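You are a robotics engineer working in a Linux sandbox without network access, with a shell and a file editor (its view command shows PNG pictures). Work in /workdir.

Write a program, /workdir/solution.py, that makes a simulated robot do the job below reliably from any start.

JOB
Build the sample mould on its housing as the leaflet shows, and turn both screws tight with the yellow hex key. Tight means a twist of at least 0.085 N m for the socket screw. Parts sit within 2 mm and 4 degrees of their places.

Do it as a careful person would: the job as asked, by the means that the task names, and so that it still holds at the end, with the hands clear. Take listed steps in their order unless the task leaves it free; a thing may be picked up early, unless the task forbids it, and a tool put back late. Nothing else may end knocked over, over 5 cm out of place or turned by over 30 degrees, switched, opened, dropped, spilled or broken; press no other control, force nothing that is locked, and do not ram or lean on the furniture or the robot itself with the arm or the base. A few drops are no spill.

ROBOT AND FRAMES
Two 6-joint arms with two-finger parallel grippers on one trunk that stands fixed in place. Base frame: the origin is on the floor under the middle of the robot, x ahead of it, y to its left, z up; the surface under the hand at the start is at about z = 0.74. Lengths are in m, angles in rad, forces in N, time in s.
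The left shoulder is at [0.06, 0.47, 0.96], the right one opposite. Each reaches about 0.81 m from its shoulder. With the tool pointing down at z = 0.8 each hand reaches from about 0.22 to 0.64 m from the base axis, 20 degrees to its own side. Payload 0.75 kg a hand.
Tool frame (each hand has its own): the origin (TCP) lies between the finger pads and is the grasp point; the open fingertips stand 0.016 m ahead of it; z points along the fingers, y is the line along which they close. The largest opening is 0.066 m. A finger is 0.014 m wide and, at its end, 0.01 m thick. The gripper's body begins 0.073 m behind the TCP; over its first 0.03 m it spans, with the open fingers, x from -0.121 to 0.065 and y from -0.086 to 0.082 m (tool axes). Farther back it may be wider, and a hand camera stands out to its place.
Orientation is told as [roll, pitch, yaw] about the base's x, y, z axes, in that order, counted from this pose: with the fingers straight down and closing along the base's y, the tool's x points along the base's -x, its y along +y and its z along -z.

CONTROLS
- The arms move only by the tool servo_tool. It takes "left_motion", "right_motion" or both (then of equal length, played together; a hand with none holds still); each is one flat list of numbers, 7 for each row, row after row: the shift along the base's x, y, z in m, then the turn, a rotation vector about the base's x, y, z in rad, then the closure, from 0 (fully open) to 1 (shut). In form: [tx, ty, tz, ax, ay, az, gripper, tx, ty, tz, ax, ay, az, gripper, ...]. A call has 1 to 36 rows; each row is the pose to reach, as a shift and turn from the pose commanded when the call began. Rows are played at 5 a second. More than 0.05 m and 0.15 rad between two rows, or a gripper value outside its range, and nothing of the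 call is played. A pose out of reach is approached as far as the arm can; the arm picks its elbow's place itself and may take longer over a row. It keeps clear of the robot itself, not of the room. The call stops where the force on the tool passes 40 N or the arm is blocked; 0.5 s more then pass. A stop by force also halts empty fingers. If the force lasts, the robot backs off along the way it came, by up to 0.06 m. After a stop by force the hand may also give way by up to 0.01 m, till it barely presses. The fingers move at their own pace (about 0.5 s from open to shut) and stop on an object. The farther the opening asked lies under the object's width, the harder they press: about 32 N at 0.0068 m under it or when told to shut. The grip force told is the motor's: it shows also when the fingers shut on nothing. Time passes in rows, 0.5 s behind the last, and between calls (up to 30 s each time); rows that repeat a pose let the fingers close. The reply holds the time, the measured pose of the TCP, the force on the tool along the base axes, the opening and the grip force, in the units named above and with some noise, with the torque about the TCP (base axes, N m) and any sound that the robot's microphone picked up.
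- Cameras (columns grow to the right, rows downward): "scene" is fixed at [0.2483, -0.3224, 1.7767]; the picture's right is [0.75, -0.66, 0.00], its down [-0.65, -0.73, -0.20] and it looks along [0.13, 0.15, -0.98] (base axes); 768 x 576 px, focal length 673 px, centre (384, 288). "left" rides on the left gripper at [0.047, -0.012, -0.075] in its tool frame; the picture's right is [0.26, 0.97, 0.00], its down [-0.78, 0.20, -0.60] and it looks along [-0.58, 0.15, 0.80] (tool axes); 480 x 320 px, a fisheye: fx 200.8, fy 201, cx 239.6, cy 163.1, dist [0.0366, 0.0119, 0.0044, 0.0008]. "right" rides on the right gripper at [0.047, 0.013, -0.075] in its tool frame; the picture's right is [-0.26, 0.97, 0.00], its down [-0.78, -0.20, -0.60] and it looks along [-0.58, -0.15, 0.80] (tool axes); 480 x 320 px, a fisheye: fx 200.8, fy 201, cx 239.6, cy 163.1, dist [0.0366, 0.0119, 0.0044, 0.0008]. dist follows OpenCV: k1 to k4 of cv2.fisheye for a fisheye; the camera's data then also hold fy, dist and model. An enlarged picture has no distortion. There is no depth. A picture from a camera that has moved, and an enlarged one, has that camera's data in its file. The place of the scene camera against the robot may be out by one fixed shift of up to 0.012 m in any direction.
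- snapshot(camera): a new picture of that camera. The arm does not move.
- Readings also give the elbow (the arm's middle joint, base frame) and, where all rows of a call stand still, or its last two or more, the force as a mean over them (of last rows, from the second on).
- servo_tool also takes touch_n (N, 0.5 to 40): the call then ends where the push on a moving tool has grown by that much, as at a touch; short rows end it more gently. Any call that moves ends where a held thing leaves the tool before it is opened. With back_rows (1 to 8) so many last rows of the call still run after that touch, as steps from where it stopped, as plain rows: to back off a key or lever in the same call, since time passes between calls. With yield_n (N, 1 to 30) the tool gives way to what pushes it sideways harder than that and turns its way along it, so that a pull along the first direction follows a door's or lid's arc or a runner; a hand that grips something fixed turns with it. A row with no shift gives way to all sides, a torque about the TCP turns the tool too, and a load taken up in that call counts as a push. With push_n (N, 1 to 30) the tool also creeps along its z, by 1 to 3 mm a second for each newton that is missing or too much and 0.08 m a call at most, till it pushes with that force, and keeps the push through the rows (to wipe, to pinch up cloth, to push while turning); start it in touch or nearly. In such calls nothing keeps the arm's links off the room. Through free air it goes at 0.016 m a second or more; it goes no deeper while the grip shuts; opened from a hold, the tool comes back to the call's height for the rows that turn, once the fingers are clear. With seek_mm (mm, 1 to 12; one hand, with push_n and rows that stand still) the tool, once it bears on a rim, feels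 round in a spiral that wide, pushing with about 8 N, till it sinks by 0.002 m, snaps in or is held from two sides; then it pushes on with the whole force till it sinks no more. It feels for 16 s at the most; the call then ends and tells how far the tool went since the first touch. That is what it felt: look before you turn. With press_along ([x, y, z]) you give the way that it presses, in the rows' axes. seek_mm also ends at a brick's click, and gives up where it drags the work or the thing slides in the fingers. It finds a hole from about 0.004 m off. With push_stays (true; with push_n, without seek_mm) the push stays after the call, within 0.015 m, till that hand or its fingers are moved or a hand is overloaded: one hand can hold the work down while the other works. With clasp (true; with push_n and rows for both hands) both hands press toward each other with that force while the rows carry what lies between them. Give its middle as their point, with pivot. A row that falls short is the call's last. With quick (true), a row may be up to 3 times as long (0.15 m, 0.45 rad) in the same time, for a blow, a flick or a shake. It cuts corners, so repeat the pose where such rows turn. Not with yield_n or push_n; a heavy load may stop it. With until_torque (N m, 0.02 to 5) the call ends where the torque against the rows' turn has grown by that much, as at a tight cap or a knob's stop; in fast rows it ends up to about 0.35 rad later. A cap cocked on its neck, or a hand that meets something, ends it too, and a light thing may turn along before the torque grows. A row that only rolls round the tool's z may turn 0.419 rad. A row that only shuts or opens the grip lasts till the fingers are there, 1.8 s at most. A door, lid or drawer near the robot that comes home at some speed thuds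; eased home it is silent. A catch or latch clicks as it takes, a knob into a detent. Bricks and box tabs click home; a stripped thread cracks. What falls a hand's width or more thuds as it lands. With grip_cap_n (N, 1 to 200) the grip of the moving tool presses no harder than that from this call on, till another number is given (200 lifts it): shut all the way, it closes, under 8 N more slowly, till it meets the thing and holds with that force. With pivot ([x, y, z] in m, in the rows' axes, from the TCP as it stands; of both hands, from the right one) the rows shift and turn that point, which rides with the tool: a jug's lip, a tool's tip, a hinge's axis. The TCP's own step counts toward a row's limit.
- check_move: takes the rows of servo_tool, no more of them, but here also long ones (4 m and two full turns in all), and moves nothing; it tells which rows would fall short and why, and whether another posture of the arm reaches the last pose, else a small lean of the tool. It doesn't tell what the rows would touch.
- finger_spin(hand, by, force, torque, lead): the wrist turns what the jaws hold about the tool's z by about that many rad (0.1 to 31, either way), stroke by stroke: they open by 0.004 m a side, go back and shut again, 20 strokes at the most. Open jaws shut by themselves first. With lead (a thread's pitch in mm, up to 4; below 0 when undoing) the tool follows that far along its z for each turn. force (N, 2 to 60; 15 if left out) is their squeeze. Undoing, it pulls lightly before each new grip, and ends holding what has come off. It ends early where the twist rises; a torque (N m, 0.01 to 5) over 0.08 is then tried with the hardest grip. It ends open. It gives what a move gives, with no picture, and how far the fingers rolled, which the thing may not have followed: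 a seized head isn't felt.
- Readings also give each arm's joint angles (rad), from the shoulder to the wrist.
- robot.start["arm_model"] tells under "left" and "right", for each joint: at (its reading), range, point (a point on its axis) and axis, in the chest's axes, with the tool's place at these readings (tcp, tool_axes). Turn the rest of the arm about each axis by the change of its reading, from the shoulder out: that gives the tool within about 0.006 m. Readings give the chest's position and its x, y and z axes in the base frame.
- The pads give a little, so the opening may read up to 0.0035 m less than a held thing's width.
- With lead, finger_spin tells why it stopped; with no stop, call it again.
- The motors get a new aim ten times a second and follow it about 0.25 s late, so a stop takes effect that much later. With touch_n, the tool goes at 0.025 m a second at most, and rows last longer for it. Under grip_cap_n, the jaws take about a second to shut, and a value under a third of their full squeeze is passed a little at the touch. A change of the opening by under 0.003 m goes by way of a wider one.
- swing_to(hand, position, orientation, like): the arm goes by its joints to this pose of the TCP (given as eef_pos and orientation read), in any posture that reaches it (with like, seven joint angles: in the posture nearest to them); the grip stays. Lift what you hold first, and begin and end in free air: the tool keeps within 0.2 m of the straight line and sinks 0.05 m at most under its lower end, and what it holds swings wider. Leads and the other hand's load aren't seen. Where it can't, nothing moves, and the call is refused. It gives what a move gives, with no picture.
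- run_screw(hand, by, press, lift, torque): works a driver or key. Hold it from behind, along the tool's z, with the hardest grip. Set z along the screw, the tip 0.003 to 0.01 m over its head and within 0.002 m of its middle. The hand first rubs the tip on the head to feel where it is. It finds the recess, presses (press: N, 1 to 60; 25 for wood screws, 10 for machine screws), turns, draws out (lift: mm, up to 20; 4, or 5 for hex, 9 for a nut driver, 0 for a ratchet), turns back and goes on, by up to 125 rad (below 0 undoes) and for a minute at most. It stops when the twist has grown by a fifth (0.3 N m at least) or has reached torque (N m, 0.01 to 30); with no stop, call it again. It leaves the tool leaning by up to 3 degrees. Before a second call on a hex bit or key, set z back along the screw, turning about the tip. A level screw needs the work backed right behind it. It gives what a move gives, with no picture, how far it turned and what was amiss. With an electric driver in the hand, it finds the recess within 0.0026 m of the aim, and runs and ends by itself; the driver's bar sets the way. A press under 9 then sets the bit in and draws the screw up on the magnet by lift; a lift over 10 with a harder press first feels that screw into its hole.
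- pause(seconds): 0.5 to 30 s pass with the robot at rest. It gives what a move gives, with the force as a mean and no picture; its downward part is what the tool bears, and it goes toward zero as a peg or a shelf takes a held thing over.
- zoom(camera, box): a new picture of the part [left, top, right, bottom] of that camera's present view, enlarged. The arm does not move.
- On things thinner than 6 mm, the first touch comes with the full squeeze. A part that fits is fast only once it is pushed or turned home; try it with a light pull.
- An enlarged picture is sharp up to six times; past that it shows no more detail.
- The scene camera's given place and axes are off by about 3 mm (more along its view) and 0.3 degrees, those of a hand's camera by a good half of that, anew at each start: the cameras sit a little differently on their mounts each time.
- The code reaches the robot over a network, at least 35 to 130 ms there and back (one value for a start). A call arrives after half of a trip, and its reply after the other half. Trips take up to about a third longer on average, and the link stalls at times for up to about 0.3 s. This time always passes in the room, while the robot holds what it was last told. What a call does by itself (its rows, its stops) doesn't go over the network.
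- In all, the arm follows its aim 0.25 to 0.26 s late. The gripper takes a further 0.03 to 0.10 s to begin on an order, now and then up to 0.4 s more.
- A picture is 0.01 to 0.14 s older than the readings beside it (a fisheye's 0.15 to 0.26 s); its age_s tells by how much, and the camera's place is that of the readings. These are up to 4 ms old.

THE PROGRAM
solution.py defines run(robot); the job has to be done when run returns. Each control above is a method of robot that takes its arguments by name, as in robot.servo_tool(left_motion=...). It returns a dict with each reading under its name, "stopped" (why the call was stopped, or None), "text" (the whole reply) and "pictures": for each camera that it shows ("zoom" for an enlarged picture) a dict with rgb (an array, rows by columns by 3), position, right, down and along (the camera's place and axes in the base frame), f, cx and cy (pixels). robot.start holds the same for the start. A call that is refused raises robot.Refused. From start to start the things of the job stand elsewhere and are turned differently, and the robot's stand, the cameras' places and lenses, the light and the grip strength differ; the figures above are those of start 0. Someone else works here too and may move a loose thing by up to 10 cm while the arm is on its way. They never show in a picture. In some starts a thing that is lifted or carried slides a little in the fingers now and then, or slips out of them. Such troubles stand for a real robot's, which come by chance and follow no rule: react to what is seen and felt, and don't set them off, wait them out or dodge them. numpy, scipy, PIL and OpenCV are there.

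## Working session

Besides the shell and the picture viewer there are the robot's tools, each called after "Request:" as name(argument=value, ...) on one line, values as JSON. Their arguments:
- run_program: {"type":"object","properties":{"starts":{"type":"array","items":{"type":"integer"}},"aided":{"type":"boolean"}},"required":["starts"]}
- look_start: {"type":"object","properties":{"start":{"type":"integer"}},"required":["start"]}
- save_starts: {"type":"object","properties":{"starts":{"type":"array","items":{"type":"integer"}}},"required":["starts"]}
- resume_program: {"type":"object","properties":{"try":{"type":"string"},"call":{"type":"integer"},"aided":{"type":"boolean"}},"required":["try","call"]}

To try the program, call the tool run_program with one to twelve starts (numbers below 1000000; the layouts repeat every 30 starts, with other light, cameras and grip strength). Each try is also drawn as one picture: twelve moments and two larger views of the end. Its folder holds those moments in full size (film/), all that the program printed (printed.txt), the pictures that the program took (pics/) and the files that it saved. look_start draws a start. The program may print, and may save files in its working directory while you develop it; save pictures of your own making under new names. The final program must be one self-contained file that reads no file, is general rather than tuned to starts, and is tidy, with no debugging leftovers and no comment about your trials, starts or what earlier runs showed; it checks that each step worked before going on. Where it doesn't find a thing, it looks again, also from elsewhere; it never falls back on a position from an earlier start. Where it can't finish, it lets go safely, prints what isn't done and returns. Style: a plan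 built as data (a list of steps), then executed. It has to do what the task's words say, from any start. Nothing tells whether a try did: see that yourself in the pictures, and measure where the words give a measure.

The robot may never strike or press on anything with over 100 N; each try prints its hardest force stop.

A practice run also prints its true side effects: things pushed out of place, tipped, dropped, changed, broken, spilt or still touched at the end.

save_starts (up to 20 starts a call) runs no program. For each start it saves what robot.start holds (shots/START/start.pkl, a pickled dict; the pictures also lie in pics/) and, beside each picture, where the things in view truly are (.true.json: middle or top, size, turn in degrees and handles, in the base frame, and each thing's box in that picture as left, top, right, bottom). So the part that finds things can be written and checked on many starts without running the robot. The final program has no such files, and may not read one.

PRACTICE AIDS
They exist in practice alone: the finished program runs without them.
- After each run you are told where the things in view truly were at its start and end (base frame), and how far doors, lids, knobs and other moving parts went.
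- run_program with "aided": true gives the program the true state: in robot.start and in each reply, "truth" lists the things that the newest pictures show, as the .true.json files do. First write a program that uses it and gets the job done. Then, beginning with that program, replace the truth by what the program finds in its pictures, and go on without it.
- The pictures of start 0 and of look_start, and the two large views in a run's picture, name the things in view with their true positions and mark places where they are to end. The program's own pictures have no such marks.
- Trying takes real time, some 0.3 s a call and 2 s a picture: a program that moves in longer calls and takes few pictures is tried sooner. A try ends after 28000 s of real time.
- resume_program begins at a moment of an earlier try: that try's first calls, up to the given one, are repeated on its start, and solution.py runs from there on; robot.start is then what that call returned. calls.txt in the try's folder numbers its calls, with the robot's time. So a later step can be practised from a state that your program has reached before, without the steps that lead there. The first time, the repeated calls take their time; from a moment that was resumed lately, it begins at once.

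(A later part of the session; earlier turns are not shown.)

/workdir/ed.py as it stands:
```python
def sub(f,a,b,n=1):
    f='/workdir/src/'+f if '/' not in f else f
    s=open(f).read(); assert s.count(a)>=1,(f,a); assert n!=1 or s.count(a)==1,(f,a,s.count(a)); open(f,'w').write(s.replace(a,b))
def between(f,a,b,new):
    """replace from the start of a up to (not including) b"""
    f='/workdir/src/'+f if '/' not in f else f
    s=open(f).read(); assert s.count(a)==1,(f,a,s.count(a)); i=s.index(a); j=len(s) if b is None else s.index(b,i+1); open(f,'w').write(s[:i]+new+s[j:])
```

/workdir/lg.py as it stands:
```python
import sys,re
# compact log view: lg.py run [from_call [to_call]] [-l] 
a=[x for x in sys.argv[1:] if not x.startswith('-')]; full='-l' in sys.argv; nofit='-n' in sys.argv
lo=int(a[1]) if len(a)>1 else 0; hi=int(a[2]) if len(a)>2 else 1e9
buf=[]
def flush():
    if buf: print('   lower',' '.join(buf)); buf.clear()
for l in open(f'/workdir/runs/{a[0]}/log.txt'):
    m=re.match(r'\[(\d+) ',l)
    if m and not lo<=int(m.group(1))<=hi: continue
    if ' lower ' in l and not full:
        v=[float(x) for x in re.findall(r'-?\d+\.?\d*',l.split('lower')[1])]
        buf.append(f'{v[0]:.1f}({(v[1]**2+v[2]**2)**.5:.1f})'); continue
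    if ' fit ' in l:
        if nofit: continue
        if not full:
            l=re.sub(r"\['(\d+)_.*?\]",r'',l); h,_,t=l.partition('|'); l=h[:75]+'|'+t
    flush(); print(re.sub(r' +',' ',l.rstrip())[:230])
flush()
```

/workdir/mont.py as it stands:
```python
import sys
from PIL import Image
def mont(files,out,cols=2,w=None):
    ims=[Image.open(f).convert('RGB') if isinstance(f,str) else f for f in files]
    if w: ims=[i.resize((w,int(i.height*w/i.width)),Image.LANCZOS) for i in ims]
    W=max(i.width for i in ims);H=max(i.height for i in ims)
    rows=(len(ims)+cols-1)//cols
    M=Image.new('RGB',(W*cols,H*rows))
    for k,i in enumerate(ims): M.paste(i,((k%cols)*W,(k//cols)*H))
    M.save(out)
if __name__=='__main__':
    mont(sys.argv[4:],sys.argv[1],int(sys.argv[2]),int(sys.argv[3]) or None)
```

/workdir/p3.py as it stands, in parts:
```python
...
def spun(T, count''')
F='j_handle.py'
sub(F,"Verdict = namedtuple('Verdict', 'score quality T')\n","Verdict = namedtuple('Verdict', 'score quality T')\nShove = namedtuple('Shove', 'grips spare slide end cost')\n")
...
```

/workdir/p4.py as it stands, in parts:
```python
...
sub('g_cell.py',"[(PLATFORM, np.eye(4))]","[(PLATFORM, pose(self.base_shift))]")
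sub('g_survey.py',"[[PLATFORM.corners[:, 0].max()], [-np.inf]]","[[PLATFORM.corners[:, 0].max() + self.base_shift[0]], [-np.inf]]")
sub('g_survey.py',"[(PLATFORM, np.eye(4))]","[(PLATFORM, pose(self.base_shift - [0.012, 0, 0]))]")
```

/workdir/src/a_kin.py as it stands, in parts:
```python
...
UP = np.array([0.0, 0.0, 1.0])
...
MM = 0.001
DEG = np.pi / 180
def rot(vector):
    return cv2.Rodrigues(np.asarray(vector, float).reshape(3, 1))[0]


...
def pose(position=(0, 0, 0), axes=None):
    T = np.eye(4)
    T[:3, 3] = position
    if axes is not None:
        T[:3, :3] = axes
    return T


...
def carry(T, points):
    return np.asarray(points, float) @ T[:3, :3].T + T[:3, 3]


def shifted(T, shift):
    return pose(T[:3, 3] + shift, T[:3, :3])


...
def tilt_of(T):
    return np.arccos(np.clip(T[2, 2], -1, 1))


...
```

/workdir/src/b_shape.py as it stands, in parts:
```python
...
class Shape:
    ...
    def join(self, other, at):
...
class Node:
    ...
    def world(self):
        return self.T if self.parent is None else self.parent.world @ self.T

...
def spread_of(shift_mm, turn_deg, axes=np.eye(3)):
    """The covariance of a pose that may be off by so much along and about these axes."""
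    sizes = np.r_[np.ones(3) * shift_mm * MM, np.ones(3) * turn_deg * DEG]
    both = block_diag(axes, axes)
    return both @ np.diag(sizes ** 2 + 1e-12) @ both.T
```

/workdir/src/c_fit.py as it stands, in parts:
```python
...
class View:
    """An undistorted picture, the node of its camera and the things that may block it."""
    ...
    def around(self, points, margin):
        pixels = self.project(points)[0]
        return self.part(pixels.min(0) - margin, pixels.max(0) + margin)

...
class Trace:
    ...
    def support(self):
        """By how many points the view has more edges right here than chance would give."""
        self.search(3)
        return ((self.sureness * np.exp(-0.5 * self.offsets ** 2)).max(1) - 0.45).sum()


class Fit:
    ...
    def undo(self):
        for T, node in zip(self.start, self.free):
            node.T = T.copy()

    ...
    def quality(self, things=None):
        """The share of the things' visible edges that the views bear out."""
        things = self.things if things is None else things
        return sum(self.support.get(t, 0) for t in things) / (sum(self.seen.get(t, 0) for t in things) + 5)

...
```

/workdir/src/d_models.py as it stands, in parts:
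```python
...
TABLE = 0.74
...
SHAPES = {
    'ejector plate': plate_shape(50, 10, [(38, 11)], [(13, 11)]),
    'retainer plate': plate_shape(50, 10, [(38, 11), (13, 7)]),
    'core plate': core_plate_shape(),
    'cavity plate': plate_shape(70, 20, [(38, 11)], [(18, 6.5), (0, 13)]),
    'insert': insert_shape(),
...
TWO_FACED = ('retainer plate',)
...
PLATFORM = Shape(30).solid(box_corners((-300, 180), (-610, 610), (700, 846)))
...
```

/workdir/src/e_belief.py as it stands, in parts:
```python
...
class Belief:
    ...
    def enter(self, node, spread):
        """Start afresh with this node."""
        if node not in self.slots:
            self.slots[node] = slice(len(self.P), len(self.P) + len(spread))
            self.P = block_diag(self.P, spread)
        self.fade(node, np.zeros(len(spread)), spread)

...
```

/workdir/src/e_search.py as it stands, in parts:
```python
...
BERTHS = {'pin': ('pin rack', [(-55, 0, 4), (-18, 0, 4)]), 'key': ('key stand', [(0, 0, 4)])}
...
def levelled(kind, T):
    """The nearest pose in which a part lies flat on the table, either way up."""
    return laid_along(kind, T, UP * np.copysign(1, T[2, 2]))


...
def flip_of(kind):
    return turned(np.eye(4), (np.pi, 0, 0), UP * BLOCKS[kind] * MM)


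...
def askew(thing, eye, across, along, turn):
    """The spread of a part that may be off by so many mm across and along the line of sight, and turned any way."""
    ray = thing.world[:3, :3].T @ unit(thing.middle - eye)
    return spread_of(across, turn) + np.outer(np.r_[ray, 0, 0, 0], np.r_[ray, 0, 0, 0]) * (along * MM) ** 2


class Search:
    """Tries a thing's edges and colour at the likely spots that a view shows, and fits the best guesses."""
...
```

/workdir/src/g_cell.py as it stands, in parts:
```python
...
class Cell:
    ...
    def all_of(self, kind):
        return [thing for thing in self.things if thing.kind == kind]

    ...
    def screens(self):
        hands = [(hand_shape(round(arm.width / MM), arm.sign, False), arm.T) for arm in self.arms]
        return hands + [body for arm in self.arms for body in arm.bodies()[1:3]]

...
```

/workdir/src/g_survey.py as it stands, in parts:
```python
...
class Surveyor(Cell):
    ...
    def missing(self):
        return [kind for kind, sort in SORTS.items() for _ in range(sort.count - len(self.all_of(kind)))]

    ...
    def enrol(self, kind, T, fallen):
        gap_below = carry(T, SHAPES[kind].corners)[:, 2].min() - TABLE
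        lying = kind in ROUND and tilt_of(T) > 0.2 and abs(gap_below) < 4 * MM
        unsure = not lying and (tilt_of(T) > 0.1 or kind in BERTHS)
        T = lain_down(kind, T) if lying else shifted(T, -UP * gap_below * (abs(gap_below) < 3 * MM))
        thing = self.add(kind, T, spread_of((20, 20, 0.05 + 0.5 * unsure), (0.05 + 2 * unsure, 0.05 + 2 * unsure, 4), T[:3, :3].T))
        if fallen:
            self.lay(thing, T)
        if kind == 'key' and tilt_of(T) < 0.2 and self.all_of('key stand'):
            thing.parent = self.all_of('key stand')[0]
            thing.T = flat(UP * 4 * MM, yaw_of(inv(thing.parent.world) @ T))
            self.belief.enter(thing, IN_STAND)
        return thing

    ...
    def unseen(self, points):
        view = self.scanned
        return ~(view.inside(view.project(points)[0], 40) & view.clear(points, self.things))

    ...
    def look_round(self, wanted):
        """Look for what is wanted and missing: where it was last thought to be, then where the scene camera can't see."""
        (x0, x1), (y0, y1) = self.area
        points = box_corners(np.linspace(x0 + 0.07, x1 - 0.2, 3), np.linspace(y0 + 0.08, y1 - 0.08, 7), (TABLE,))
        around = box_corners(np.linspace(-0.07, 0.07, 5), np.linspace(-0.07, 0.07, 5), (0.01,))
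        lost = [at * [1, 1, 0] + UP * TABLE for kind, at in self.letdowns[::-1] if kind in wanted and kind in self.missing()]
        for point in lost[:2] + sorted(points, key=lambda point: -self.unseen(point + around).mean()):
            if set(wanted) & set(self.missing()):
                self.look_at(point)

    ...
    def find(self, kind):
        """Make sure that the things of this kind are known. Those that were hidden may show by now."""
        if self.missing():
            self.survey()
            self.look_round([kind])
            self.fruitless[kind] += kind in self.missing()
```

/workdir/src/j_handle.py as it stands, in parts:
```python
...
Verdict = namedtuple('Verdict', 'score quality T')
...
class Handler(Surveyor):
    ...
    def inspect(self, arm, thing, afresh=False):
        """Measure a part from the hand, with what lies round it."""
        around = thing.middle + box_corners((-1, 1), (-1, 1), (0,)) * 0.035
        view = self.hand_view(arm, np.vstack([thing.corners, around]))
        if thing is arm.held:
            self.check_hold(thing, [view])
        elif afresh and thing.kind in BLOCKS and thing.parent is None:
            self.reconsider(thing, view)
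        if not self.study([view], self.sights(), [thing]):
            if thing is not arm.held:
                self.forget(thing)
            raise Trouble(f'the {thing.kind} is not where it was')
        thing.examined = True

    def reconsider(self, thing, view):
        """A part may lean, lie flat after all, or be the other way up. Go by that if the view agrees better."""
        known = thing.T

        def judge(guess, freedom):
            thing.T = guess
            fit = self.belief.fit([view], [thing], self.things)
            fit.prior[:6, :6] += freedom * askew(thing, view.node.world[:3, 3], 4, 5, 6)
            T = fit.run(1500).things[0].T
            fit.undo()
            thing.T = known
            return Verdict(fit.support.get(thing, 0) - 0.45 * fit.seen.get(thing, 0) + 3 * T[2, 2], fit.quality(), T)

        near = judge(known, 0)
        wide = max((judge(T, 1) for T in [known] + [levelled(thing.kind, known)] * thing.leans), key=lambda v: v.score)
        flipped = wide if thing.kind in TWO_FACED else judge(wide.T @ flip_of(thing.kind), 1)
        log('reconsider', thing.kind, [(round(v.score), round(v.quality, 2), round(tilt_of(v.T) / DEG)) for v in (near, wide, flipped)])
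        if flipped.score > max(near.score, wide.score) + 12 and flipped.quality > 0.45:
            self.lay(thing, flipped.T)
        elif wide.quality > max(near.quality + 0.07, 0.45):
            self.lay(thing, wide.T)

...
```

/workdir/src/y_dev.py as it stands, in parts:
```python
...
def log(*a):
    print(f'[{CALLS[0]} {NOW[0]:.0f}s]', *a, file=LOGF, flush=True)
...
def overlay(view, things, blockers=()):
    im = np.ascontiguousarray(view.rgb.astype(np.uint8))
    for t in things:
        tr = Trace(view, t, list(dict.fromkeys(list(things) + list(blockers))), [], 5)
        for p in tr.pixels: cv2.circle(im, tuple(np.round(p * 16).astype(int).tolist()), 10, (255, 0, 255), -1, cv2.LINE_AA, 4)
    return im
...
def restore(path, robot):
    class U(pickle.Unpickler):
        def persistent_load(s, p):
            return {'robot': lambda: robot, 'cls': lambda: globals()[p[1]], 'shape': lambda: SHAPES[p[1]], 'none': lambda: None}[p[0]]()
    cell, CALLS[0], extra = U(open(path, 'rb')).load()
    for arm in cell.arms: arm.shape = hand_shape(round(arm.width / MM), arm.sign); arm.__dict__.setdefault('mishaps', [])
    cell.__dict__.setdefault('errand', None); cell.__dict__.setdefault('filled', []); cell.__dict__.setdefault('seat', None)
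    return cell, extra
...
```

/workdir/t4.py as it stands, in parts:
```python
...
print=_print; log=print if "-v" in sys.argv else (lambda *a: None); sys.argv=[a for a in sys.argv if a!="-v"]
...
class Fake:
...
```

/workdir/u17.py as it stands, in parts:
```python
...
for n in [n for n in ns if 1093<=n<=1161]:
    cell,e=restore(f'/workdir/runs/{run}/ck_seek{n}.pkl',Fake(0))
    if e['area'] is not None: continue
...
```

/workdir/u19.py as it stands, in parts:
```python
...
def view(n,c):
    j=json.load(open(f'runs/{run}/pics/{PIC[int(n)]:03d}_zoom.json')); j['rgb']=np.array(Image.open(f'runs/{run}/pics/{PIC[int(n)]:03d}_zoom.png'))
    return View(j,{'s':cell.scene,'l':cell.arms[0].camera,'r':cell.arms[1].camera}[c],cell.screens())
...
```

View /workdir/runs/035_start55/film.png

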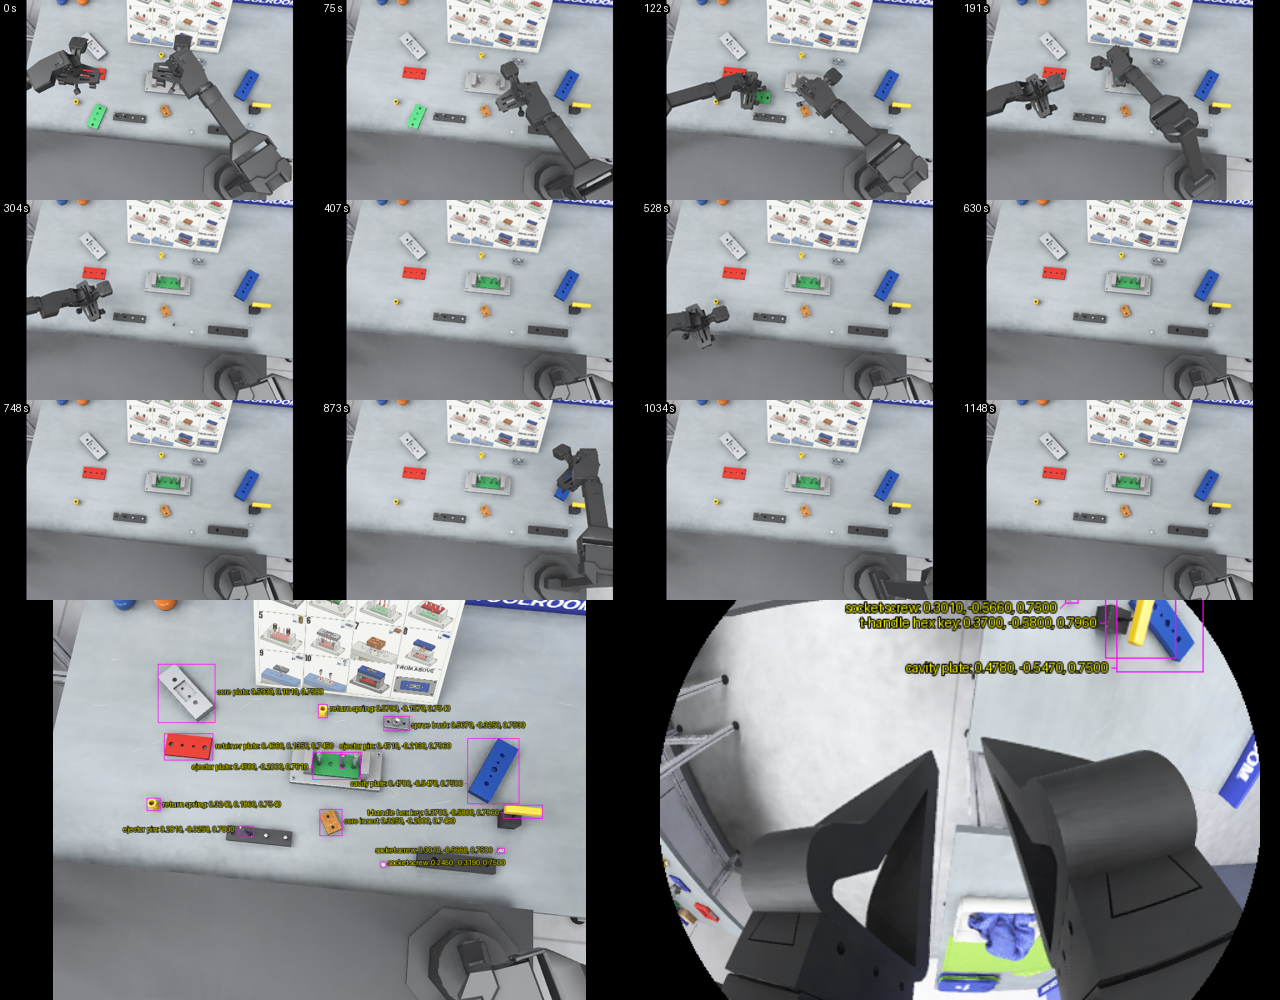

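```bash
cd /workdir; cat src/e_search.py; ls runs/035_start55/ov | tr '\n' ' '
```

```text
# ---------------------------------------------------------------- searching a picture for things

# How many there are, their hue in degrees (or 'dark' or 'grey'), their turns of symmetry, and whether they tip over.
Sort = namedtuple('Sort', 'count colour folds tips')
SORTS = {
    'leaflet': Sort(1, 'white', 1, False), 'housing': Sort(1, 'grey', 2, False), 'pin rack': Sort(1, 'dark', 1, False),
    'screw rack': Sort(1, 'dark', 1, False), 'key stand': Sort(1, 'dark', 2, False),
    'cavity plate': Sort(1, -149, 2, False), 'retainer plate': Sort(1, 6, 2, False), 'ejector plate': Sort(1, 140, 2, False),
    'core plate': Sort(1, 'grey', 2, False), 'key': Sort(1, 54, 2, True), 'insert': Sort(1, 38, 2, False),
    'bush': Sort(1, 'grey', 2, True), 'spring': Sort(2, 53, 12, True), 'pin': Sort(2, 'grey', 12, True),
    'screw': Sort(2, 'grey', 12, True),
}
FURNITURE = ('leaflet', 'housing', 'pin rack', 'screw rack', 'key stand')
BERTHS = {'pin': ('pin rack', [(-55, 0, 4), (-18, 0, 4)]), 'key': ('key stand', [(0, 0, 4)])}


@lru_cache(None)
def laden(kind):
    """A thing's shape; a rack's with all that belongs in it."""
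    shape = Shape().join(SHAPES[kind], (0, 0, 0))
    for guest, (rack, places) in BERTHS.items():
        for place in places if rack == kind else ():
            shape.join(SHAPES[guest], place)
    return shape


@lru_cache(None)
def attitudes_of(kind):
    """The ways in which a thing rests on a level surface, upright first."""
    shape, sort = SHAPES[kind], SORTS[kind]
    planes = ConvexHull(shape.corners).equations
    heights = -(planes[:, :3] @ shape.middle + planes[:, 3])
    attitudes = [np.eye(4)]
    for normal, height in zip(planes[:, :3], heights) if sort.tips else ():
        stable = height < 0.022 and (planes[:, :3] @ normal * height <= heights + 1e-6).all()
        if stable and (normal[2] < 0.9 or kind in ('bush', 'screw')) and all(abs(normal[2] + T[2, 2]) > 0.06 for T in attitudes):
            R = Rotation.align_vectors([-UP], [normal])[0].as_matrix()
            attitudes.append(pose(UP * height - R @ shape.middle, R))
    return attitudes


def grounded(kind, turn):
    """The pose in which a thing, turned so, touches the level, with its middle over the origin."""
    shape, R = SHAPES[kind], rot(turn)
    return pose(-UP * ((shape.corners - shape.middle) @ R[2]).min() - R @ shape.middle, R)


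def leanings_of(kind):
    """The attitudes of a part that has fallen."""
    return [grounded(kind, heading(k * np.pi / count) * tilt * DEG)
            for tilt, count in ((12, 3), (24, 4), (36, 6), (52, 4), (70, 4), (90, 2), (180, 1)) for k in range(count)]


def laid_along(kind, T, axis):
    """The nearest pose in which a part touches the table with its z along this axis."""
    R = Rotation.align_vectors([axis], [T[:3, 2]])[0] * Rotation.from_matrix(T[:3, :3])
    return shifted(grounded(kind, R.as_rotvec()), np.r_[carry(T, SHAPES[kind].middle)[:2], TABLE])


def levelled(kind, T):
    """The nearest pose in which a part lies flat on the table, either way up."""
    return laid_along(kind, T, UP * np.copysign(1, T[2, 2]))


def lain_down(kind, T):
    """The nearest pose in which a round part rests on the table."""
    slope = min((attitude[2, 2] for attitude in attitudes_of(kind)), key=lambda slope: abs(slope - T[2, 2]))
    return laid_along(kind, T, unit(T[:3, 2] * [1, 1, 0]) * np.sqrt(max(1 - slope ** 2, 0)) + UP * slope)


def lies_flat(kind, T):
    return abs(T[2, 2]) > np.cos(3 * DEG) and abs(T[2, 3] - levelled(kind, T)[2, 3]) < 4 * MM


def flip_of(kind):
    return turned(np.eye(4), (np.pi, 0, 0), UP * BLOCKS[kind] * MM)


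def face_up(kind, T):
    """A plate that is the same on both faces is never upside down."""
    return T @ flip_of(kind) if kind in TWO_FACED and T[2, 2] < 0 else T


def askew(thing, eye, across, along, turn):
    """The spread of a part that may be off by so many mm across and along the line of sight, and turned any way."""
    ray = thing.world[:3, :3].T @ unit(thing.middle - eye)
    return spread_of(across, turn) + np.outer(np.r_[ray, 0, 0, 0], np.r_[ray, 0, 0, 0]) * (along * MM) ** 2


class Search:
    """Tries a thing's edges and colour at the likely spots that a view shows, and fits the best guesses."""

    def __init__(self, view, area):
        self.view, self.area = view, area
        self.eye = view.node.world[:3, 3]
        spots = self.grid(0.01)
        pixels, depths = view.project(spots)
        self.coarse = view.part(pixels.min(0) - 0.15 * view.f, pixels.max(0) + 0.15 * view.f,
                                min(1.0, 1400 * np.median(depths) / view.f))
        self.scale = self.coarse.f / np.median(depths)
        table = np.median(self.coarse.colours(self.coarse.project(spots[view.clear(spots, [])])[0]), 0)
        red, green, blue = np.moveaxis(np.log((self.coarse.smooth + 10) / (table + 10)), -1, 0)
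        self.tint, self.light = red - (green + blue) / 2 + 0.866j * (green - blue), (red + green + blue) / 3
        self.busy = np.max(oriented_edges(self.coarse.smooth, 10), 0) * np.float32(1 / 255)

    def grid(self, step, margin=0.0):
        (x0, x1), (y0, y1) = self.area
        spots = np.stack(np.meshgrid(np.arange(x0, x1, step), np.arange(y0, y1, step), TABLE), -1).reshape(-1, 3)
        pixels, depths = self.view.project(spots)
        return spots[self.view.inside(pixels, -margin * self.view.f / np.maximum(depths, 0.1)[:, None]) & (depths > 0.05)]

    def lookup(self, image, pixels):
        at = np.clip(pixels + 0.5, 0, self.coarse.size - 1).astype(np.int32)
        return image[at[..., 1], at[..., 0]]

    def likeness(self, colour):
        """How well each pixel has this colour."""
        strength = np.abs(self.tint)
        if isinstance(colour, str):
            shade = {'dark': -self.light / 0.35, 'white': 1 + self.light / 0.1, 'grey': 1}[colour]
            return np.clip(2 - strength / 0.15, 0, 1) * np.clip(shade, 0, 1)
        astray = np.abs(wrap(np.angle(self.tint) - colour * DEG)) / DEG
        return np.clip(strength / 0.25, 0, 1) * np.clip(2 - astray / 10, 0, 1)

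    def cover(self, bodies, grown):
        """The pixels that these bodies fill, grown by so many metres."""
        filled = np.zeros(self.coarse.size[::-1], np.uint8)
        for shape, T in bodies:
            for solid in shape.solids:
                pixels, depths = self.coarse.project(carry(T, solid.corners))
                if depths.min() > 0.005:
                    outline = cv2.convexHull(pixels.astype(np.int32))
                    cv2.fillConvexPoly(filled, outline, 1)
                    cv2.polylines(filled, [outline], True, 1, max(1, int(2 * grown * self.scale)))
        return filled

    def shifted_pixels(self, points, shifts):
        R = self.coarse.node.world[:3, :3]
        local = ((points - self.eye) @ R).astype(np.float32) + (shifts @ R).astype(np.float32)[:, None]
        return np.float32(self.coarse.centre) + np.float32(self.coarse.f) * local[..., :2] / local[..., 2:]

    def along_rays(self, spots, rise):
        return spots + (self.eye - spots) * rise / (self.eye[2] - spots[:, 2:])

    def promising(self, kind, spots, evidence, most=1500):
        """The spots at which this evidence gathers to about the thing's size."""
        if SHAPES[kind].radius > 0.1:
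            return spots
        reach = 2 * int(0.8 * SHAPES[kind].radius * self.scale) + 1
        blob = cv2.blur(evidence, (reach, reach)) - 0.8 * cv2.blur(evidence, (2 * reach + 1, 2 * reach + 1))
        blob = self.lookup(blob, self.coarse.project(spots + SHAPES[kind].middle * UP)[0])
        best = np.argsort(-blob)[:most]
        return spots[best[blob[best] > 0.15 * blob.max(initial=0)]]

    def lots(self, kind, known, step, free, likeness):
        """Where a thing may stand: each lot of spots with its attitudes, the pixels that count, and a doubt."""
        attitudes, everywhere = attitudes_of(kind), np.ones_like(free)
        rack, places = BERTHS.get(kind, (None, None))
        for thing in known:
            if thing.kind == rack:
                yield carry(thing.world, np.array(places) * MM), attitudes[:1], everywhere, -0.2
        coloured = SORTS[kind].colour != 'grey'
        spots, evidence = self.grid(step, SHAPES[kind].radius / 2), likeness * (1 if coloured else self.busy)
        yield self.promising(kind, spots, evidence * free), attitudes, free, 0.0
        tops = [np.zeros((0, 3))]
        for thing in known if kind not in FURNITURE and SHAPES[kind].radius < 0.04 else ():
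            for solid in thing.shape.solids if 0.05 < thing.shape.radius < 0.2 and thing.kind != 'key' else ():
                local = carry(inv(thing.world), spots) * [1, 1, 0] + UP * solid.corners[:, 2].max()
                local = local[np.linalg.norm((local - solid.middle)[:, :2], axis=1) < solid.radius]
                tops.append(carry(thing.world, local[(local @ solid.planes[:, :3].T + solid.planes[:, 3]).max(1) < 1e-4]))
        yield self.promising(kind, np.vstack(tops), evidence), attitudes, everywhere, 0.1 if coloured else 0.35

    def fallen_lots(self, kind, known, step, free, likeness):
        """Where a part may have fallen: anywhere, and also onto the housing."""
        grey = SORTS[kind].colour == 'grey'
        unprinted = 1 - self.cover([(t.shape, t.world) for t in known if t.kind == 'leaflet'], 0.02)
        spots = self.promising(kind, self.grid(step), likeness * unprinted * (self.busy * free if grey else 1), 150)
        perches = self.along_rays(spots, 0.05)
        near = [np.linalg.norm(perches - t.middle, axis=1) < 0.09 for t in known if t.kind == 'housing']
        yield np.vstack([spots] + [perches[which] for which in near]), leanings_of(kind), np.ones_like(free), 0.05 + 0.1 * grey

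    def guesses(self, kind, spots, attitudes, counted, likeness, step):
        """The thing at these spots, in these attitudes and at every heading; the likeliest first."""
        shape, found = laden(kind), []
        blur = int(np.clip(round(0.7 * step * self.scale), 2, 12))
        cells = np.floor((self.coarse.project(spots)[0] - self.coarse.centre) / self.coarse.f / 0.3) @ [1, 100]
        for attitude in attitudes:
            folds = SORTS[kind].folds if abs(attitude[2, 2]) > 0.99 else 1
            count = 1 if folds == 12 else int(np.clip(np.pi * shape.radius / step, 12, 90) / folds)
            rise = (carry(attitude, shape.middle) - shape.middle)[2]
            feet = self.along_rays(spots, rise) - UP * rise
            for yaw, cell in product(np.arange(count) * 2 * np.pi / folds / count, np.unique(cells)):
                here = feet[cells == cell]
                probe = Node(flat(np.median(here, 0), yaw) @ attitude, shape=shape)
                if kind == 'leaflet' and probe.T[0, 1] < 0.7:
                    continue
                shifts = here - np.median(here, 0)
                trace = Trace(self.coarse, probe, [probe], [], max(4, shape.radius * self.scale / 5), whole=True)
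                pixels = self.shifted_pixels(trace.points, shifts)
                edges = self.coarse.straight_evidence(blur, trace.directions, pixels)
                weights = self.lookup(counted, pixels) * self.coarse.inside(pixels)
                tint = self.lookup(likeness, self.shifted_pixels(carry(probe.T, shape.inner), shifts)).mean(1)
                scores = ((edges - 0.1) * weights).sum(1) / (len(trace.points) + 1) + 0.3 * tint
                found += [(scores[k], shifted(probe.T, shifts[k])) for k in np.argsort(-scores)[:12]]
        return [T for _, T in sorted(found, key=lambda guess: -guess[0])]

    def appraise(self, probe, known, step, free, likeness, fallen):
        """Fit one guess. Its worth grows with its edges and its colour, and falls with clutter round it."""
        tipped, back = tilt_of(probe.T) > 0.05, probe.T[:3, :3].T
        spread = spread_of((step / MM, step / MM, 0.1 + tipped), (0.1 + 4 * tipped, 0.1 + 4 * tipped,
                                                                 min(step / probe.shape.radius / DEG, 12)), back)
        if fallen:
            spread = askew(probe, self.eye, step / MM, 15, 8)
        view = self.view.around(probe.corners, 3 * step * self.view.f / norm(probe.middle - self.eye))
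        if probe.kind == 'leaflet':
            view = self.coarse
        fit = Fit([view], [probe], [probe], spread, known).run(1000 if fallen else 200)
        body = [(probe.shape, probe.T)]
        inner = carry(probe.T, probe.shape.inner)
        if any(t.shape.distance(carry(inv(t.world), np.vstack([inner, probe.middle])), MM) < -2 * MM for t in known
               if not fallen and t.kind != BERTHS.get(probe.kind, [None])[0]):
            return -1.0
        seen, whole = Trace(view, probe, [probe] + known, [], 3), Trace(view, probe, [probe], [], 3, whole=True)
        edges = view.straight_evidence(1, seen.directions, seen.pixels).sum()
        edges /= np.sqrt((len(seen.pixels) + 10) * (len(whole.pixels) + 10))
        halo = (self.cover(body, 0.008) > self.cover(body, 0.003)) & (free > 0)
        clutter = 1.5 * self.busy[halo].sum() / (halo.sum() + 50)
        if not isinstance(SORTS[probe.kind].colour, str):
            rim = (self.cover(body, 0.005) > self.cover(body, 0.001)) & (free > 0)
            clutter += likeness[rim].sum() / (rim.sum() + 50)
        tint = self.lookup(likeness, self.coarse.project(inner)[0]).mean()
        return edges + 0.3 * (tint - 1) - clutter + 0.5 * fit.quality()

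    def find(self, kind, known, fallen=False):
        """Guesses at one more thing of this kind, each with its worth."""
        step = np.clip(laden(kind).radius / 7, 0.002, 0.012)
        free = 1 - self.cover([(t.shape, t.world) for t in known] + self.view.screens, 0.002)
        likeness, options = self.likeness(SORTS[kind].colour), []
        for spots, attitudes, counted, doubt in (self.fallen_lots if fallen else self.lots)(kind, known, step, free, likeness):
            tried = []
            for T in self.guesses(kind, spots, attitudes, counted, likeness, step):
                probe = Thing(kind, T)
                probe.shape = laden(kind)
                facing = T[:2, 0] if SORTS[kind].folds == 1 else T[:2, 2]
                outline = np.r_[probe.corners.min(0), probe.corners.max(0), 0.1 * T[2, 2], probe.shape.radius * facing]
                if all(np.abs(outline - other).max() > 2 * step for other in tried):
                    tried.append(outline)
                    worth = self.appraise(probe, known, step, counted if doubt > 0 and not fallen else free, likeness, fallen)
                    sunk = max(TABLE - 5 * MM - probe.corners[:, 2].min(), 0) * fallen
                    options.append((worth - doubt - (0.02 if fallen else 0.06) * tilt_of(T) - sunk / 0.03, probe.T))
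                if len(tried) >= min(5 + 2 * len(attitudes), 20):
                    break
        return options
0019_scan.jpg 0022_l.jpg 0023_l.jpg 0026_l.jpg 0029_l.jpg 0033_r.jpg 0034_r.jpg 0037_r.jpg 0040_r.jpg 0044_l.jpg 0050_l.jpg 0063_l.jpg 0066_l.jpg 0071_l.jpg 0080_l.jpg 0085_r.jpg 0091_r.jpg 0100_r.jpg 0105_r.jpg 0106_l.jpg 0112_r.jpg 0113_l.jpg 0141_r.jpg 0142_l.jpg 0148_r.jpg 0155_r.jpg 0173_r.jpg 0182_r.jpg 0183_l.jpg 0191_r.jpg 0196_r.jpg 0206_r.jpg 0226_scan.jpg 0231_r.jpg 0238_r.jpg 0248_r.jpg 0257_r.jpg 0258_l.jpg 0263_r.jpg 0264_l.jpg 0282_r.jpg 0283_l.jpg 0290_r.jpg 0309_scan.jpg 0326_scan.jpg 0330_r.jpg 0333_r.jpg 0336_r.jpg 0339_r.jpg 0342_r.jpg 0345_r.jpg 0351_r.jpg 0372_scan.jpg 0389_scan.jpg 0392_l.jpg 0397_r.jpg 0415_scan.jpg 0432_scan.jpg 0435_r.jpg 0439_l.jpg 0445_r.jpg 0464_scan.jpg 0481_scan.jpg 0485_r.jpg 0488_r.jpg 0491_r.jpg 0494_r.jpg 0497_r.jpg 0500_r.jpg 0503_r.jpg 0508_l.jpg 0526_scan.jpg 0543_scan.jpg 0546_l.jpg 0550_r.jpg 0555_l.jpg 0573_scan.jpg 0590_scan.jpg 0593_l.jpg 0596_l.jpg 0600_r.jpg 0603_r.jpg 0606_r.jpg 0609_r.jpg 0612_r.jpg 0615_r.jpg 0619_l.jpg 0622_l.jpg 0626_r.jpg 0629_r.jpg 0632_r.jpg 0635_r.jpg 0639_l.jpg 0643_r.jpg 0646_r.jpg 0649_r.jpg 0652_r.jpg 0655_r.jpg 0659_l.jpg 0662_l.jpg 0665_l.jpg 0684_scan.jpg 0701_scan.jpg 0704_l.jpg 0708_r.jpg 
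```

```bash
cd /workdir; O=runs/035_start55/ov; python3 mont.py v/a.png 3 520 $O/0148_r.jpg $O/0155_r.jpg $O/0173_r.jpg $O/0345_r.jpg $O/0392_l.jpg $O/0290_r.jpg; python3 lg.py 035_start55 2>/dev/null | grep  "seek\|Trouble" | sed -n 30,100p | cut -c1-160
```

```text
[336 445s] seek pin False [0.39 0.29 0.29] (array([ 0.586, -0.36 , 0.745]), -109, 99)
[339 450s] CHECKPOINT seek339 339
[339 450s] seek pin False [0.4 0.2 0.2] (array([ 0.494, -0.302, 0.74 ]), 0, 0)
[342 458s] CHECKPOINT seek342 342
[342 458s] seek pin False [0.52 0.5 0.48] (array([ 0.183, -0.608, 0.74 ]), 0, 0)
[345 466s] CHECKPOINT seek345 345
[345 466s] seek pin False [0.76 0.74 0.68] (array([0.232, 0.045, 0.745]), 30, 89)
[351 482s] PRINT Trouble stand the second ejector pin the pin is not where it was
[372 492s] CHECKPOINT seek372 372
[372 492s] seek pin False [0.63 0.52 0.5 ] (array([ 0.248, -0.328, 0.74 ]), 0, 0)
[389 492s] CHECKPOINT seek389 389
[389 492s] seek pin False [0.63 0.53 0.5 ] (array([ 0.248, -0.328, 0.74 ]), 0, 0)
[392 513s] CHECKPOINT seek392 392
[392 513s] seek pin False [0.92 0.9 0.89] (array([ 0.338, -0.113, 0.745]), -142, 90)
[397 544s] PRINT Trouble stand the second ejector pin the pin is not where it was
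[415 552s] CHECKPOINT seek415 415
[415 552s] seek pin False [0.52 0.48 0.43] (array([ 0.283, -0.025, 0.744]), 0, 0)
[432 552s] CHECKPOINT seek432 432
[432 552s] seek pin False [0.5 0.46 0.42] (array([ 0.283, -0.025, 0.744]), 0, 0)
[435 572s] CHECKPOINT seek435 435
[435 572s] seek pin False [0.43 0.34 0.29] (array([0.491, 0.079, 0.746]), -72, 81)
[439 588s] CHECKPOINT seek439 439
[439 588s] seek pin False [0.88 0.87 0.36] (array([ 0.283, -0.023, 0.744]), 0, 0)
[445 614s] PRINT Trouble stand the second ejector pin the pin is not where it was
[464 623s] CHECKPOINT seek464 464
[464 623s] seek pin False [0.63 0.28 0.25] (array([ 0.248, -0.328, 0.74 ]), 0, 0)
[481 623s] CHECKPOINT seek481 481
[481 623s] seek pin False [0.63 0.39 0.27] (array([ 0.248, -0.328, 0.74 ]), 0, 0)
[485 648s] CHECKPOINT seek485 485
[485 648s] seek pin False [0.53 0.46 0.46] (array([ 0.192, -0.003, 0.745]), 178, 87)
[488 654s] CHECKPOINT seek488 488
[488 654s] seek pin False [0.52 0.49 0.38] (array([0.189, 0.032, 0.745]), 50, 95)
[491 663s] CHECKPOINT seek491 491
[491 663s] seek pin False [0.25 0.21 0.2 ] (array([ 0.55 , -0.149, 0.746]), 23, 96)
[494 671s] CHECKPOINT seek494 494
[494 671s] seek pin False [0.4 0.37 0.33] (array([ 0.625, -0.423, 0.746]), 85, 92)
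[497 678s] CHECKPOINT seek497 497
[497 678s] seek pin False [0.28 0.23 0.2 ] (array([ 0.588, -0.175, 0.74 ]), 0, 0)
[500 687s] CHECKPOINT seek500 500
[500 687s] seek pin False [0.43 0.38 0.35] (array([ 0.282, -0.511, 0.745]), 172, 92)
[503 697s] CHECKPOINT seek503 503
[503 697s] seek pin False [0.92 0.91 0.81] (array([0.338, 0.065, 0.744]), -29, 88)
[508 732s] PRINT Trouble stand the second ejector pin the pin is not where it was
[526 740s] CHECKPOINT seek526 526
[526 740s] seek pin False [0.62 0.44 0.38] (array([ 0.248, -0.328, 0.74 ]), 0, 0)
[543 740s] CHECKPOINT seek543 543
[543 740s] seek pin False [0.63 0.42 0.39] (array([ 0.248, -0.328, 0.74 ]), 0, 0)
[546 762s] CHECKPOINT seek546 546
[546 762s] seek pin False [0.48 0.4 0.39] (array([0.274, 0.118, 0.74 ]), 0, 0)
[550 779s] CHECKPOINT seek550 550
[550 779s] seek pin False [0.72 0.69 0.69] (array([ 0.293, -0.015, 0.745]), 154, 89)
[555 812s] PRINT Trouble stand the second ejector pin the pin is not where it was
[573 820s] CHECKPOINT seek573 573
[573 820s] seek pin False [0.63 0.28 0.23] (array([ 0.248, -0.328, 0.74 ]), 0, 0)
[590 820s] CHECKPOINT seek590 590
[590 820s] seek pin False [0.63 0.31 0.29] (array([ 0.248, -0.328, 0.74 ]), 0, 0)
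[593 843s] CHECKPOINT seek593 593
[593 843s] seek pin False [0.48 0.47 0.41] (array([0.262, 0.1 , 0.74 ]), 0, 0)
[596 849s] CHECKPOINT seek596 596
[596 849s] seek pin False [0.49 0.47 0.42] (array([ 0.402, -0.103, 0.746]), 95, 87)
[600 866s] CHECKPOINT seek600 600
[600 866s] seek pin False [0.57 0.4 0.33] (array([ 0.406, -0.289, 0.745]), -178, 88)
[603 874s] CHECKPOINT seek603 603
[603 874s] seek pin False [0.37 0.23 0.22] (array([ 0.583, -0.36 , 0.745]), -93, 90)
[606 880s] CHECKPOINT seek606 606
[606 880s] seek pin False [0.45 0.2 0.2 ] (array([ 0.493, -0.304, 0.74 ]), 0, 0)
[609 890s] CHECKPOINT seek609 609
[609 890s] seek pin False [0.32 0.21 0.2 ] (array([ 0.279, -0.559, 0.745]), 39, 93)
[612 900s] CHECKPOINT seek612 612
[612 900s] seek pin False [0.58 0.44 0.43] (array([ 0.263, -0.021, 0.745]), -133, 96)
[615 909s] CHECKPOINT seek615 615
```

View /workdir/v/a.png

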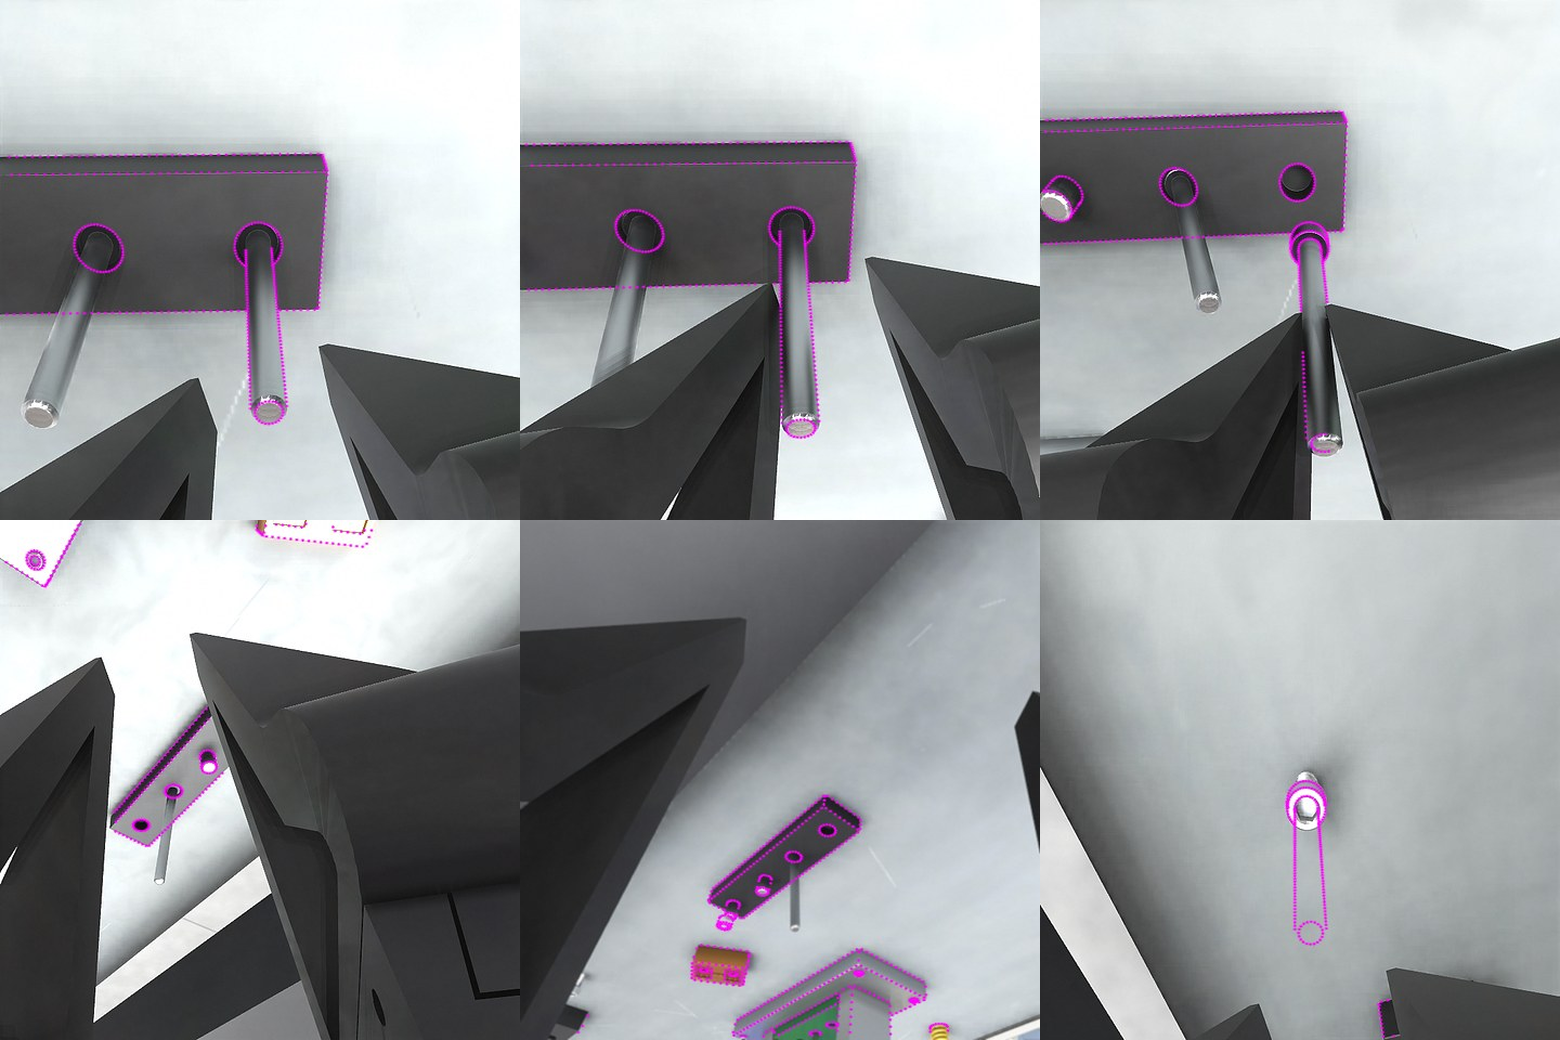

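```bash
cd /workdir; cp -r src bak/src_035; cat > p6.py <<'E'
from ed import *
F='e_search.py'
sub(F,"""                yield carry(thing.world, np.array(places) * MM), attitudes[:1], everywhere, -0.2
""","""                yield carry(thing.world, np.array(places) * MM), attitudes[:1], everywhere, -0.35
                if kind == 'pin':
                    yield carry(thing.world, np.array(places) * MM), [PIN_ASLANT], everywhere, -0.2
""")
sub(F,"BERTHS = {","PIN_ASLANT = pose((0, 0, 0), rot([9 * DEG, 0, 0]))\nBERTHS = {")
sub(F,"""                    options.append((worth - doubt - (0.02 if fallen else 0.06) * tilt_of(T) - sunk / 0.03, probe.T))
""","""                    odd = 0.2 * (kind == 'pin' and doubt >= 0 and tilt_of(T) < 0.2)
                    options.append((worth - doubt - odd - (0.02 if fallen else 0.06) * tilt_of(T) - sunk / 0.03, probe.T))
""")
F='g_survey.py'
sub(F,"tilt_of(T) > 0.2 and abs(gap_below) < 4 * MM","tilt_of(T) > 0.4 and abs(gap_below) < 4 * MM")
sub(F,"shifted(T, -UP * gap_below * (abs(gap_below) < 3 * MM))","shifted(T, -UP * gap_below * (abs(gap_below) < 2 * MM or abs(gap_below) < 3 * MM and kind not in BERTHS))")
between(F,"        lost = [at * [1, 1, 0]","            if set(wanted)","""        wanted = set(wanted) & set(self.missing())
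        lost = [at * [1, 1, 0] + UP * TABLE for kind, at in self.letdowns[::-1] if kind in wanted]
        racks = [rack.world[:3, 3] for kind in wanted & set(BERTHS) for rack in self.all_of(BERTHS[kind][0])]
        for point in lost[:2] + racks + sorted(points, key=lambda point: -self.unseen(point + around).mean()):
""")
sub(F,"if set(wanted) & set(self.missing()):","if wanted & set(self.missing()):")
sub(F,"where it was last thought to be, then where the scene camera can't see.","where it was last, where it belongs, then where the scene camera can't see.")
F='j_handle.py'
sub(F,"""            self.reconsider(thing, view)
""","""            self.reconsider(thing, view)
        elif afresh and thing.kind == 'pin' and tilt_of(thing.world) < 0.4:
            self.check_lean(thing, view)
""")
between(F,"    def reconsider(self, thing, view):\n","        log('reconsider'",'''    def judge(self, thing, view, guess, freedom):
        """Fit a part from this guess, with so much more freedom than it is known to have; leave all as it was."""
        known, thing.T = thing.T, guess
        fit = self.belief.fit([view], [thing], self.things)
        fit.prior[:6, :6] += freedom(thing)
        T = fit.run(1500).things[0].T
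        fit.undo()
        thing.T = known
        return Verdict(fit.support.get(thing, 0) - 0.45 * fit.seen.get(thing, 0) + 3 * T[2, 2], fit.quality(), T)

    def check_lean(self, pin, view):
        """A pin may lean in its hole. Go by that if the view agrees better."""
        near, wide = (self.judge(pin, view, pin.T, lambda _: spread_of(0, (tilt, tilt, 0))) for tilt in (0, 8))
        log('lean', [(round(v.quality, 2), round(tilt_of(v.T) / DEG, 1)) for v in (near, wide)])
        if wide.quality > max(near.quality + 0.1, 0.55):
            pin.T = wide.T
            self.belief.enter(pin, spread_of((1.5, 1.5, 0.5), (2, 2, 0.1)))

    def reconsider(self, thing, view):
        """A part may lean, lie flat after all, or be the other way up. Go by that if the view agrees better."""
        def free(part):
            return askew(part, view.node.world[:3, 3], 4, 5, 6)

        near, guesses = self.judge(thing, view, thing.T, lambda _: 0), [thing.T] + [levelled(thing.kind, thing.T)] * thing.leans
        wide = max((self.judge(thing, view, T, free) for T in guesses), key=lambda verdict: verdict.score)
        flipped = wide if thing.kind in TWO_FACED else self.judge(thing, view, wide.T @ flip_of(thing.kind), free)
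''')
E
python3 p6.py; cat > u20.py <<'E'
from t4 import *
import re
run=sys.argv[1]; kind='pin'; ims=[]
for n in sys.argv[2:]:
    cell,e=restore(f'/workdir/runs/{run}/ck_seek{n}.pkl',Fake(0))
    for t in cell.things: t.shape=SHAPES[t.kind]
    v=View(dict(rgb=e['rgb'],f=e['f'],cx=e['centre'][0]+.5,cy=e['centre'][1]+.5),e['node'],cell.screens()+[(PLATFORM, pose(cell.base_shift - [0.012, 0, 0]))]*(e['area'] is None))
    s=Search(v,cell.area if e['area'] is None else e['area'])
    o=sorted(s.find(kind,cell.things),key=lambda o:-o[0])
    print(n,'scene' if e['area'] is None else 'hand',' | '.join(f"{w:.2f} {np.round(T[:3,3],3)} {np.round(T[:2,2]/DEG)}" for w,T in o[:4]),flush=True)
    t=cell.enrol(kind,o[0][1],False)
    vv=v.around(t.corners,60); ims+=[cv2.resize(overlay(vv,[t],cell.things),(300,300))]
Image.fromarray(np.hstack(ims)).save(f'v/{sys.argv[2]}.png')
E
export OMP_NUM_THREADS=1; ls runs/035_start55 | grep seek | tr '\n' ' '; python3 u20.py 035_start55 309 345 392 439 > /tmp/a.txt 2>&1 & python3 u20.py 035_start55 415 503 550 612 485; wait; cat /tmp/a.txt; python3 mont.py v/a.png 1 1500 v/309.png v/415.png
```

```text
ck_seek309.pkl ck_seek326.pkl ck_seek330.pkl ck_seek333.pkl ck_seek336.pkl ck_seek339.pkl ck_seek342.pkl ck_seek345.pkl ck_seek372.pkl ck_seek389.pkl ck_seek392.pkl ck_seek415.pkl ck_seek432.pkl ck_seek435.pkl ck_seek439.pkl ck_seek464.pkl ck_seek481.pkl ck_seek485.pkl ck_seek488.pkl ck_seek491.pkl ck_seek494.pkl ck_seek497.pkl ck_seek500.pkl ck_seek503.pkl ck_seek526.pkl ck_seek543.pkl ck_seek546.pkl ck_seek550.pkl ck_seek573.pkl ck_seek590.pkl ck_seek593.pkl ck_seek596.pkl ck_seek600.pkl ck_seek603.pkl ck_seek606.pkl ck_seek609.pkl ck_seek612.pkl ck_seek615.pkl ck_seek619.pkl ck_seek622.pkl ck_seek626.pkl ck_seek629.pkl ck_seek632.pkl ck_seek635.pkl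 ck_seek639.pkl ck_seek643.pkl ck_seek646.pkl ck_seek649.pkl ck_seek652.pkl ck_seek655.pkl ck_seek659.pkl ck_seek662.pkl ck_seek665.pkl ck_seek684.pkl ck_seek701.pkl ck_seek704.pkl 415 scene 0.76 [ 0.281 -0.037  0.744] [ 1. 11.] | 0.67 [ 0.283 -0.025  0.744] [-0.  0.] | 0.63 [ 0.284 -0.025  0.744] [-0.  0.] | 0.61 [ 0.284 -0.008  0.744] [ -1. -13.]
503 hand 1.13 [ 0.285 -0.031  0.745] [-3.  3.] | 1.12 [ 0.282 -0.036  0.744] [ 0. 10.] | 0.93 [ 0.283 -0.027  0.744] [-0.  0.] | 0.92 [0.338 0.065 0.744] [-28. -50.]
550 hand 0.95 [ 0.282 -0.035  0.744] [0. 8.] | 0.93 [ 0.285 -0.03   0.745] [-3.  3.] | 0.89 [ 0.283 -0.026  0.744] [-0.  0.] | 0.72 [ 0.293 -0.015  0.745] [25. 52.]
612 hand 1.13 [ 0.276 -0.035  0.745] [6. 8.] | 1.13 [ 0.278 -0.037  0.744] [ 3. 11.] | 0.58 [ 0.263 -0.021  0.745] [-43.  38.] | 0.58 [ 0.282 -0.026  0.744] [0. 0.]
485 hand 0.48 [0.193 0.    0.745] [-4. 57.] | 0.45 [0.195 0.003 0.745] [-9. 57.] | 0.43 [0.194 0.079 0.746] [-10.  56.] | 0.43 [0.193 0.077 0.745] [-11.  56.]
309 scene 0.76 [ 0.281 -0.037  0.744] [ 1. 11.] | 0.68 [ 0.248 -0.328  0.74 ] [ 0. -0.] | 0.65 [ 0.283 -0.025  0.744] [-0.  0.] | 0.62 [ 0.284 -0.025  0.744] [0. 0.]
345 hand 1.08 [ 0.279 -0.036  0.744] [ 3. 10.] | 1.06 [ 0.275 -0.03   0.745] [6. 4.] | 0.92 [ 0.268 -0.018  0.744] [11. -4.] | 0.83 [ 0.282 -0.026  0.744] [0. 0.]
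392 hand 0.98 [ 0.279 -0.038  0.744] [ 3. 11.] | 0.93 [ 0.273 -0.03   0.743] [9. 3.] | 0.92 [ 0.338 -0.113  0.745] [-35.  45.] | 0.90 [ 0.339 -0.113  0.745] [-35.  45.]
439 hand 1.06 [ 0.281 -0.037  0.744] [ 1. 10.] | 1.03 [ 0.283 -0.023  0.744] [-0.  0.] | 1.02 [ 0.284 -0.022  0.744] [-0. -0.] | 0.97 [ 0.284 -0.026  0.743] [-1.  2.]
```

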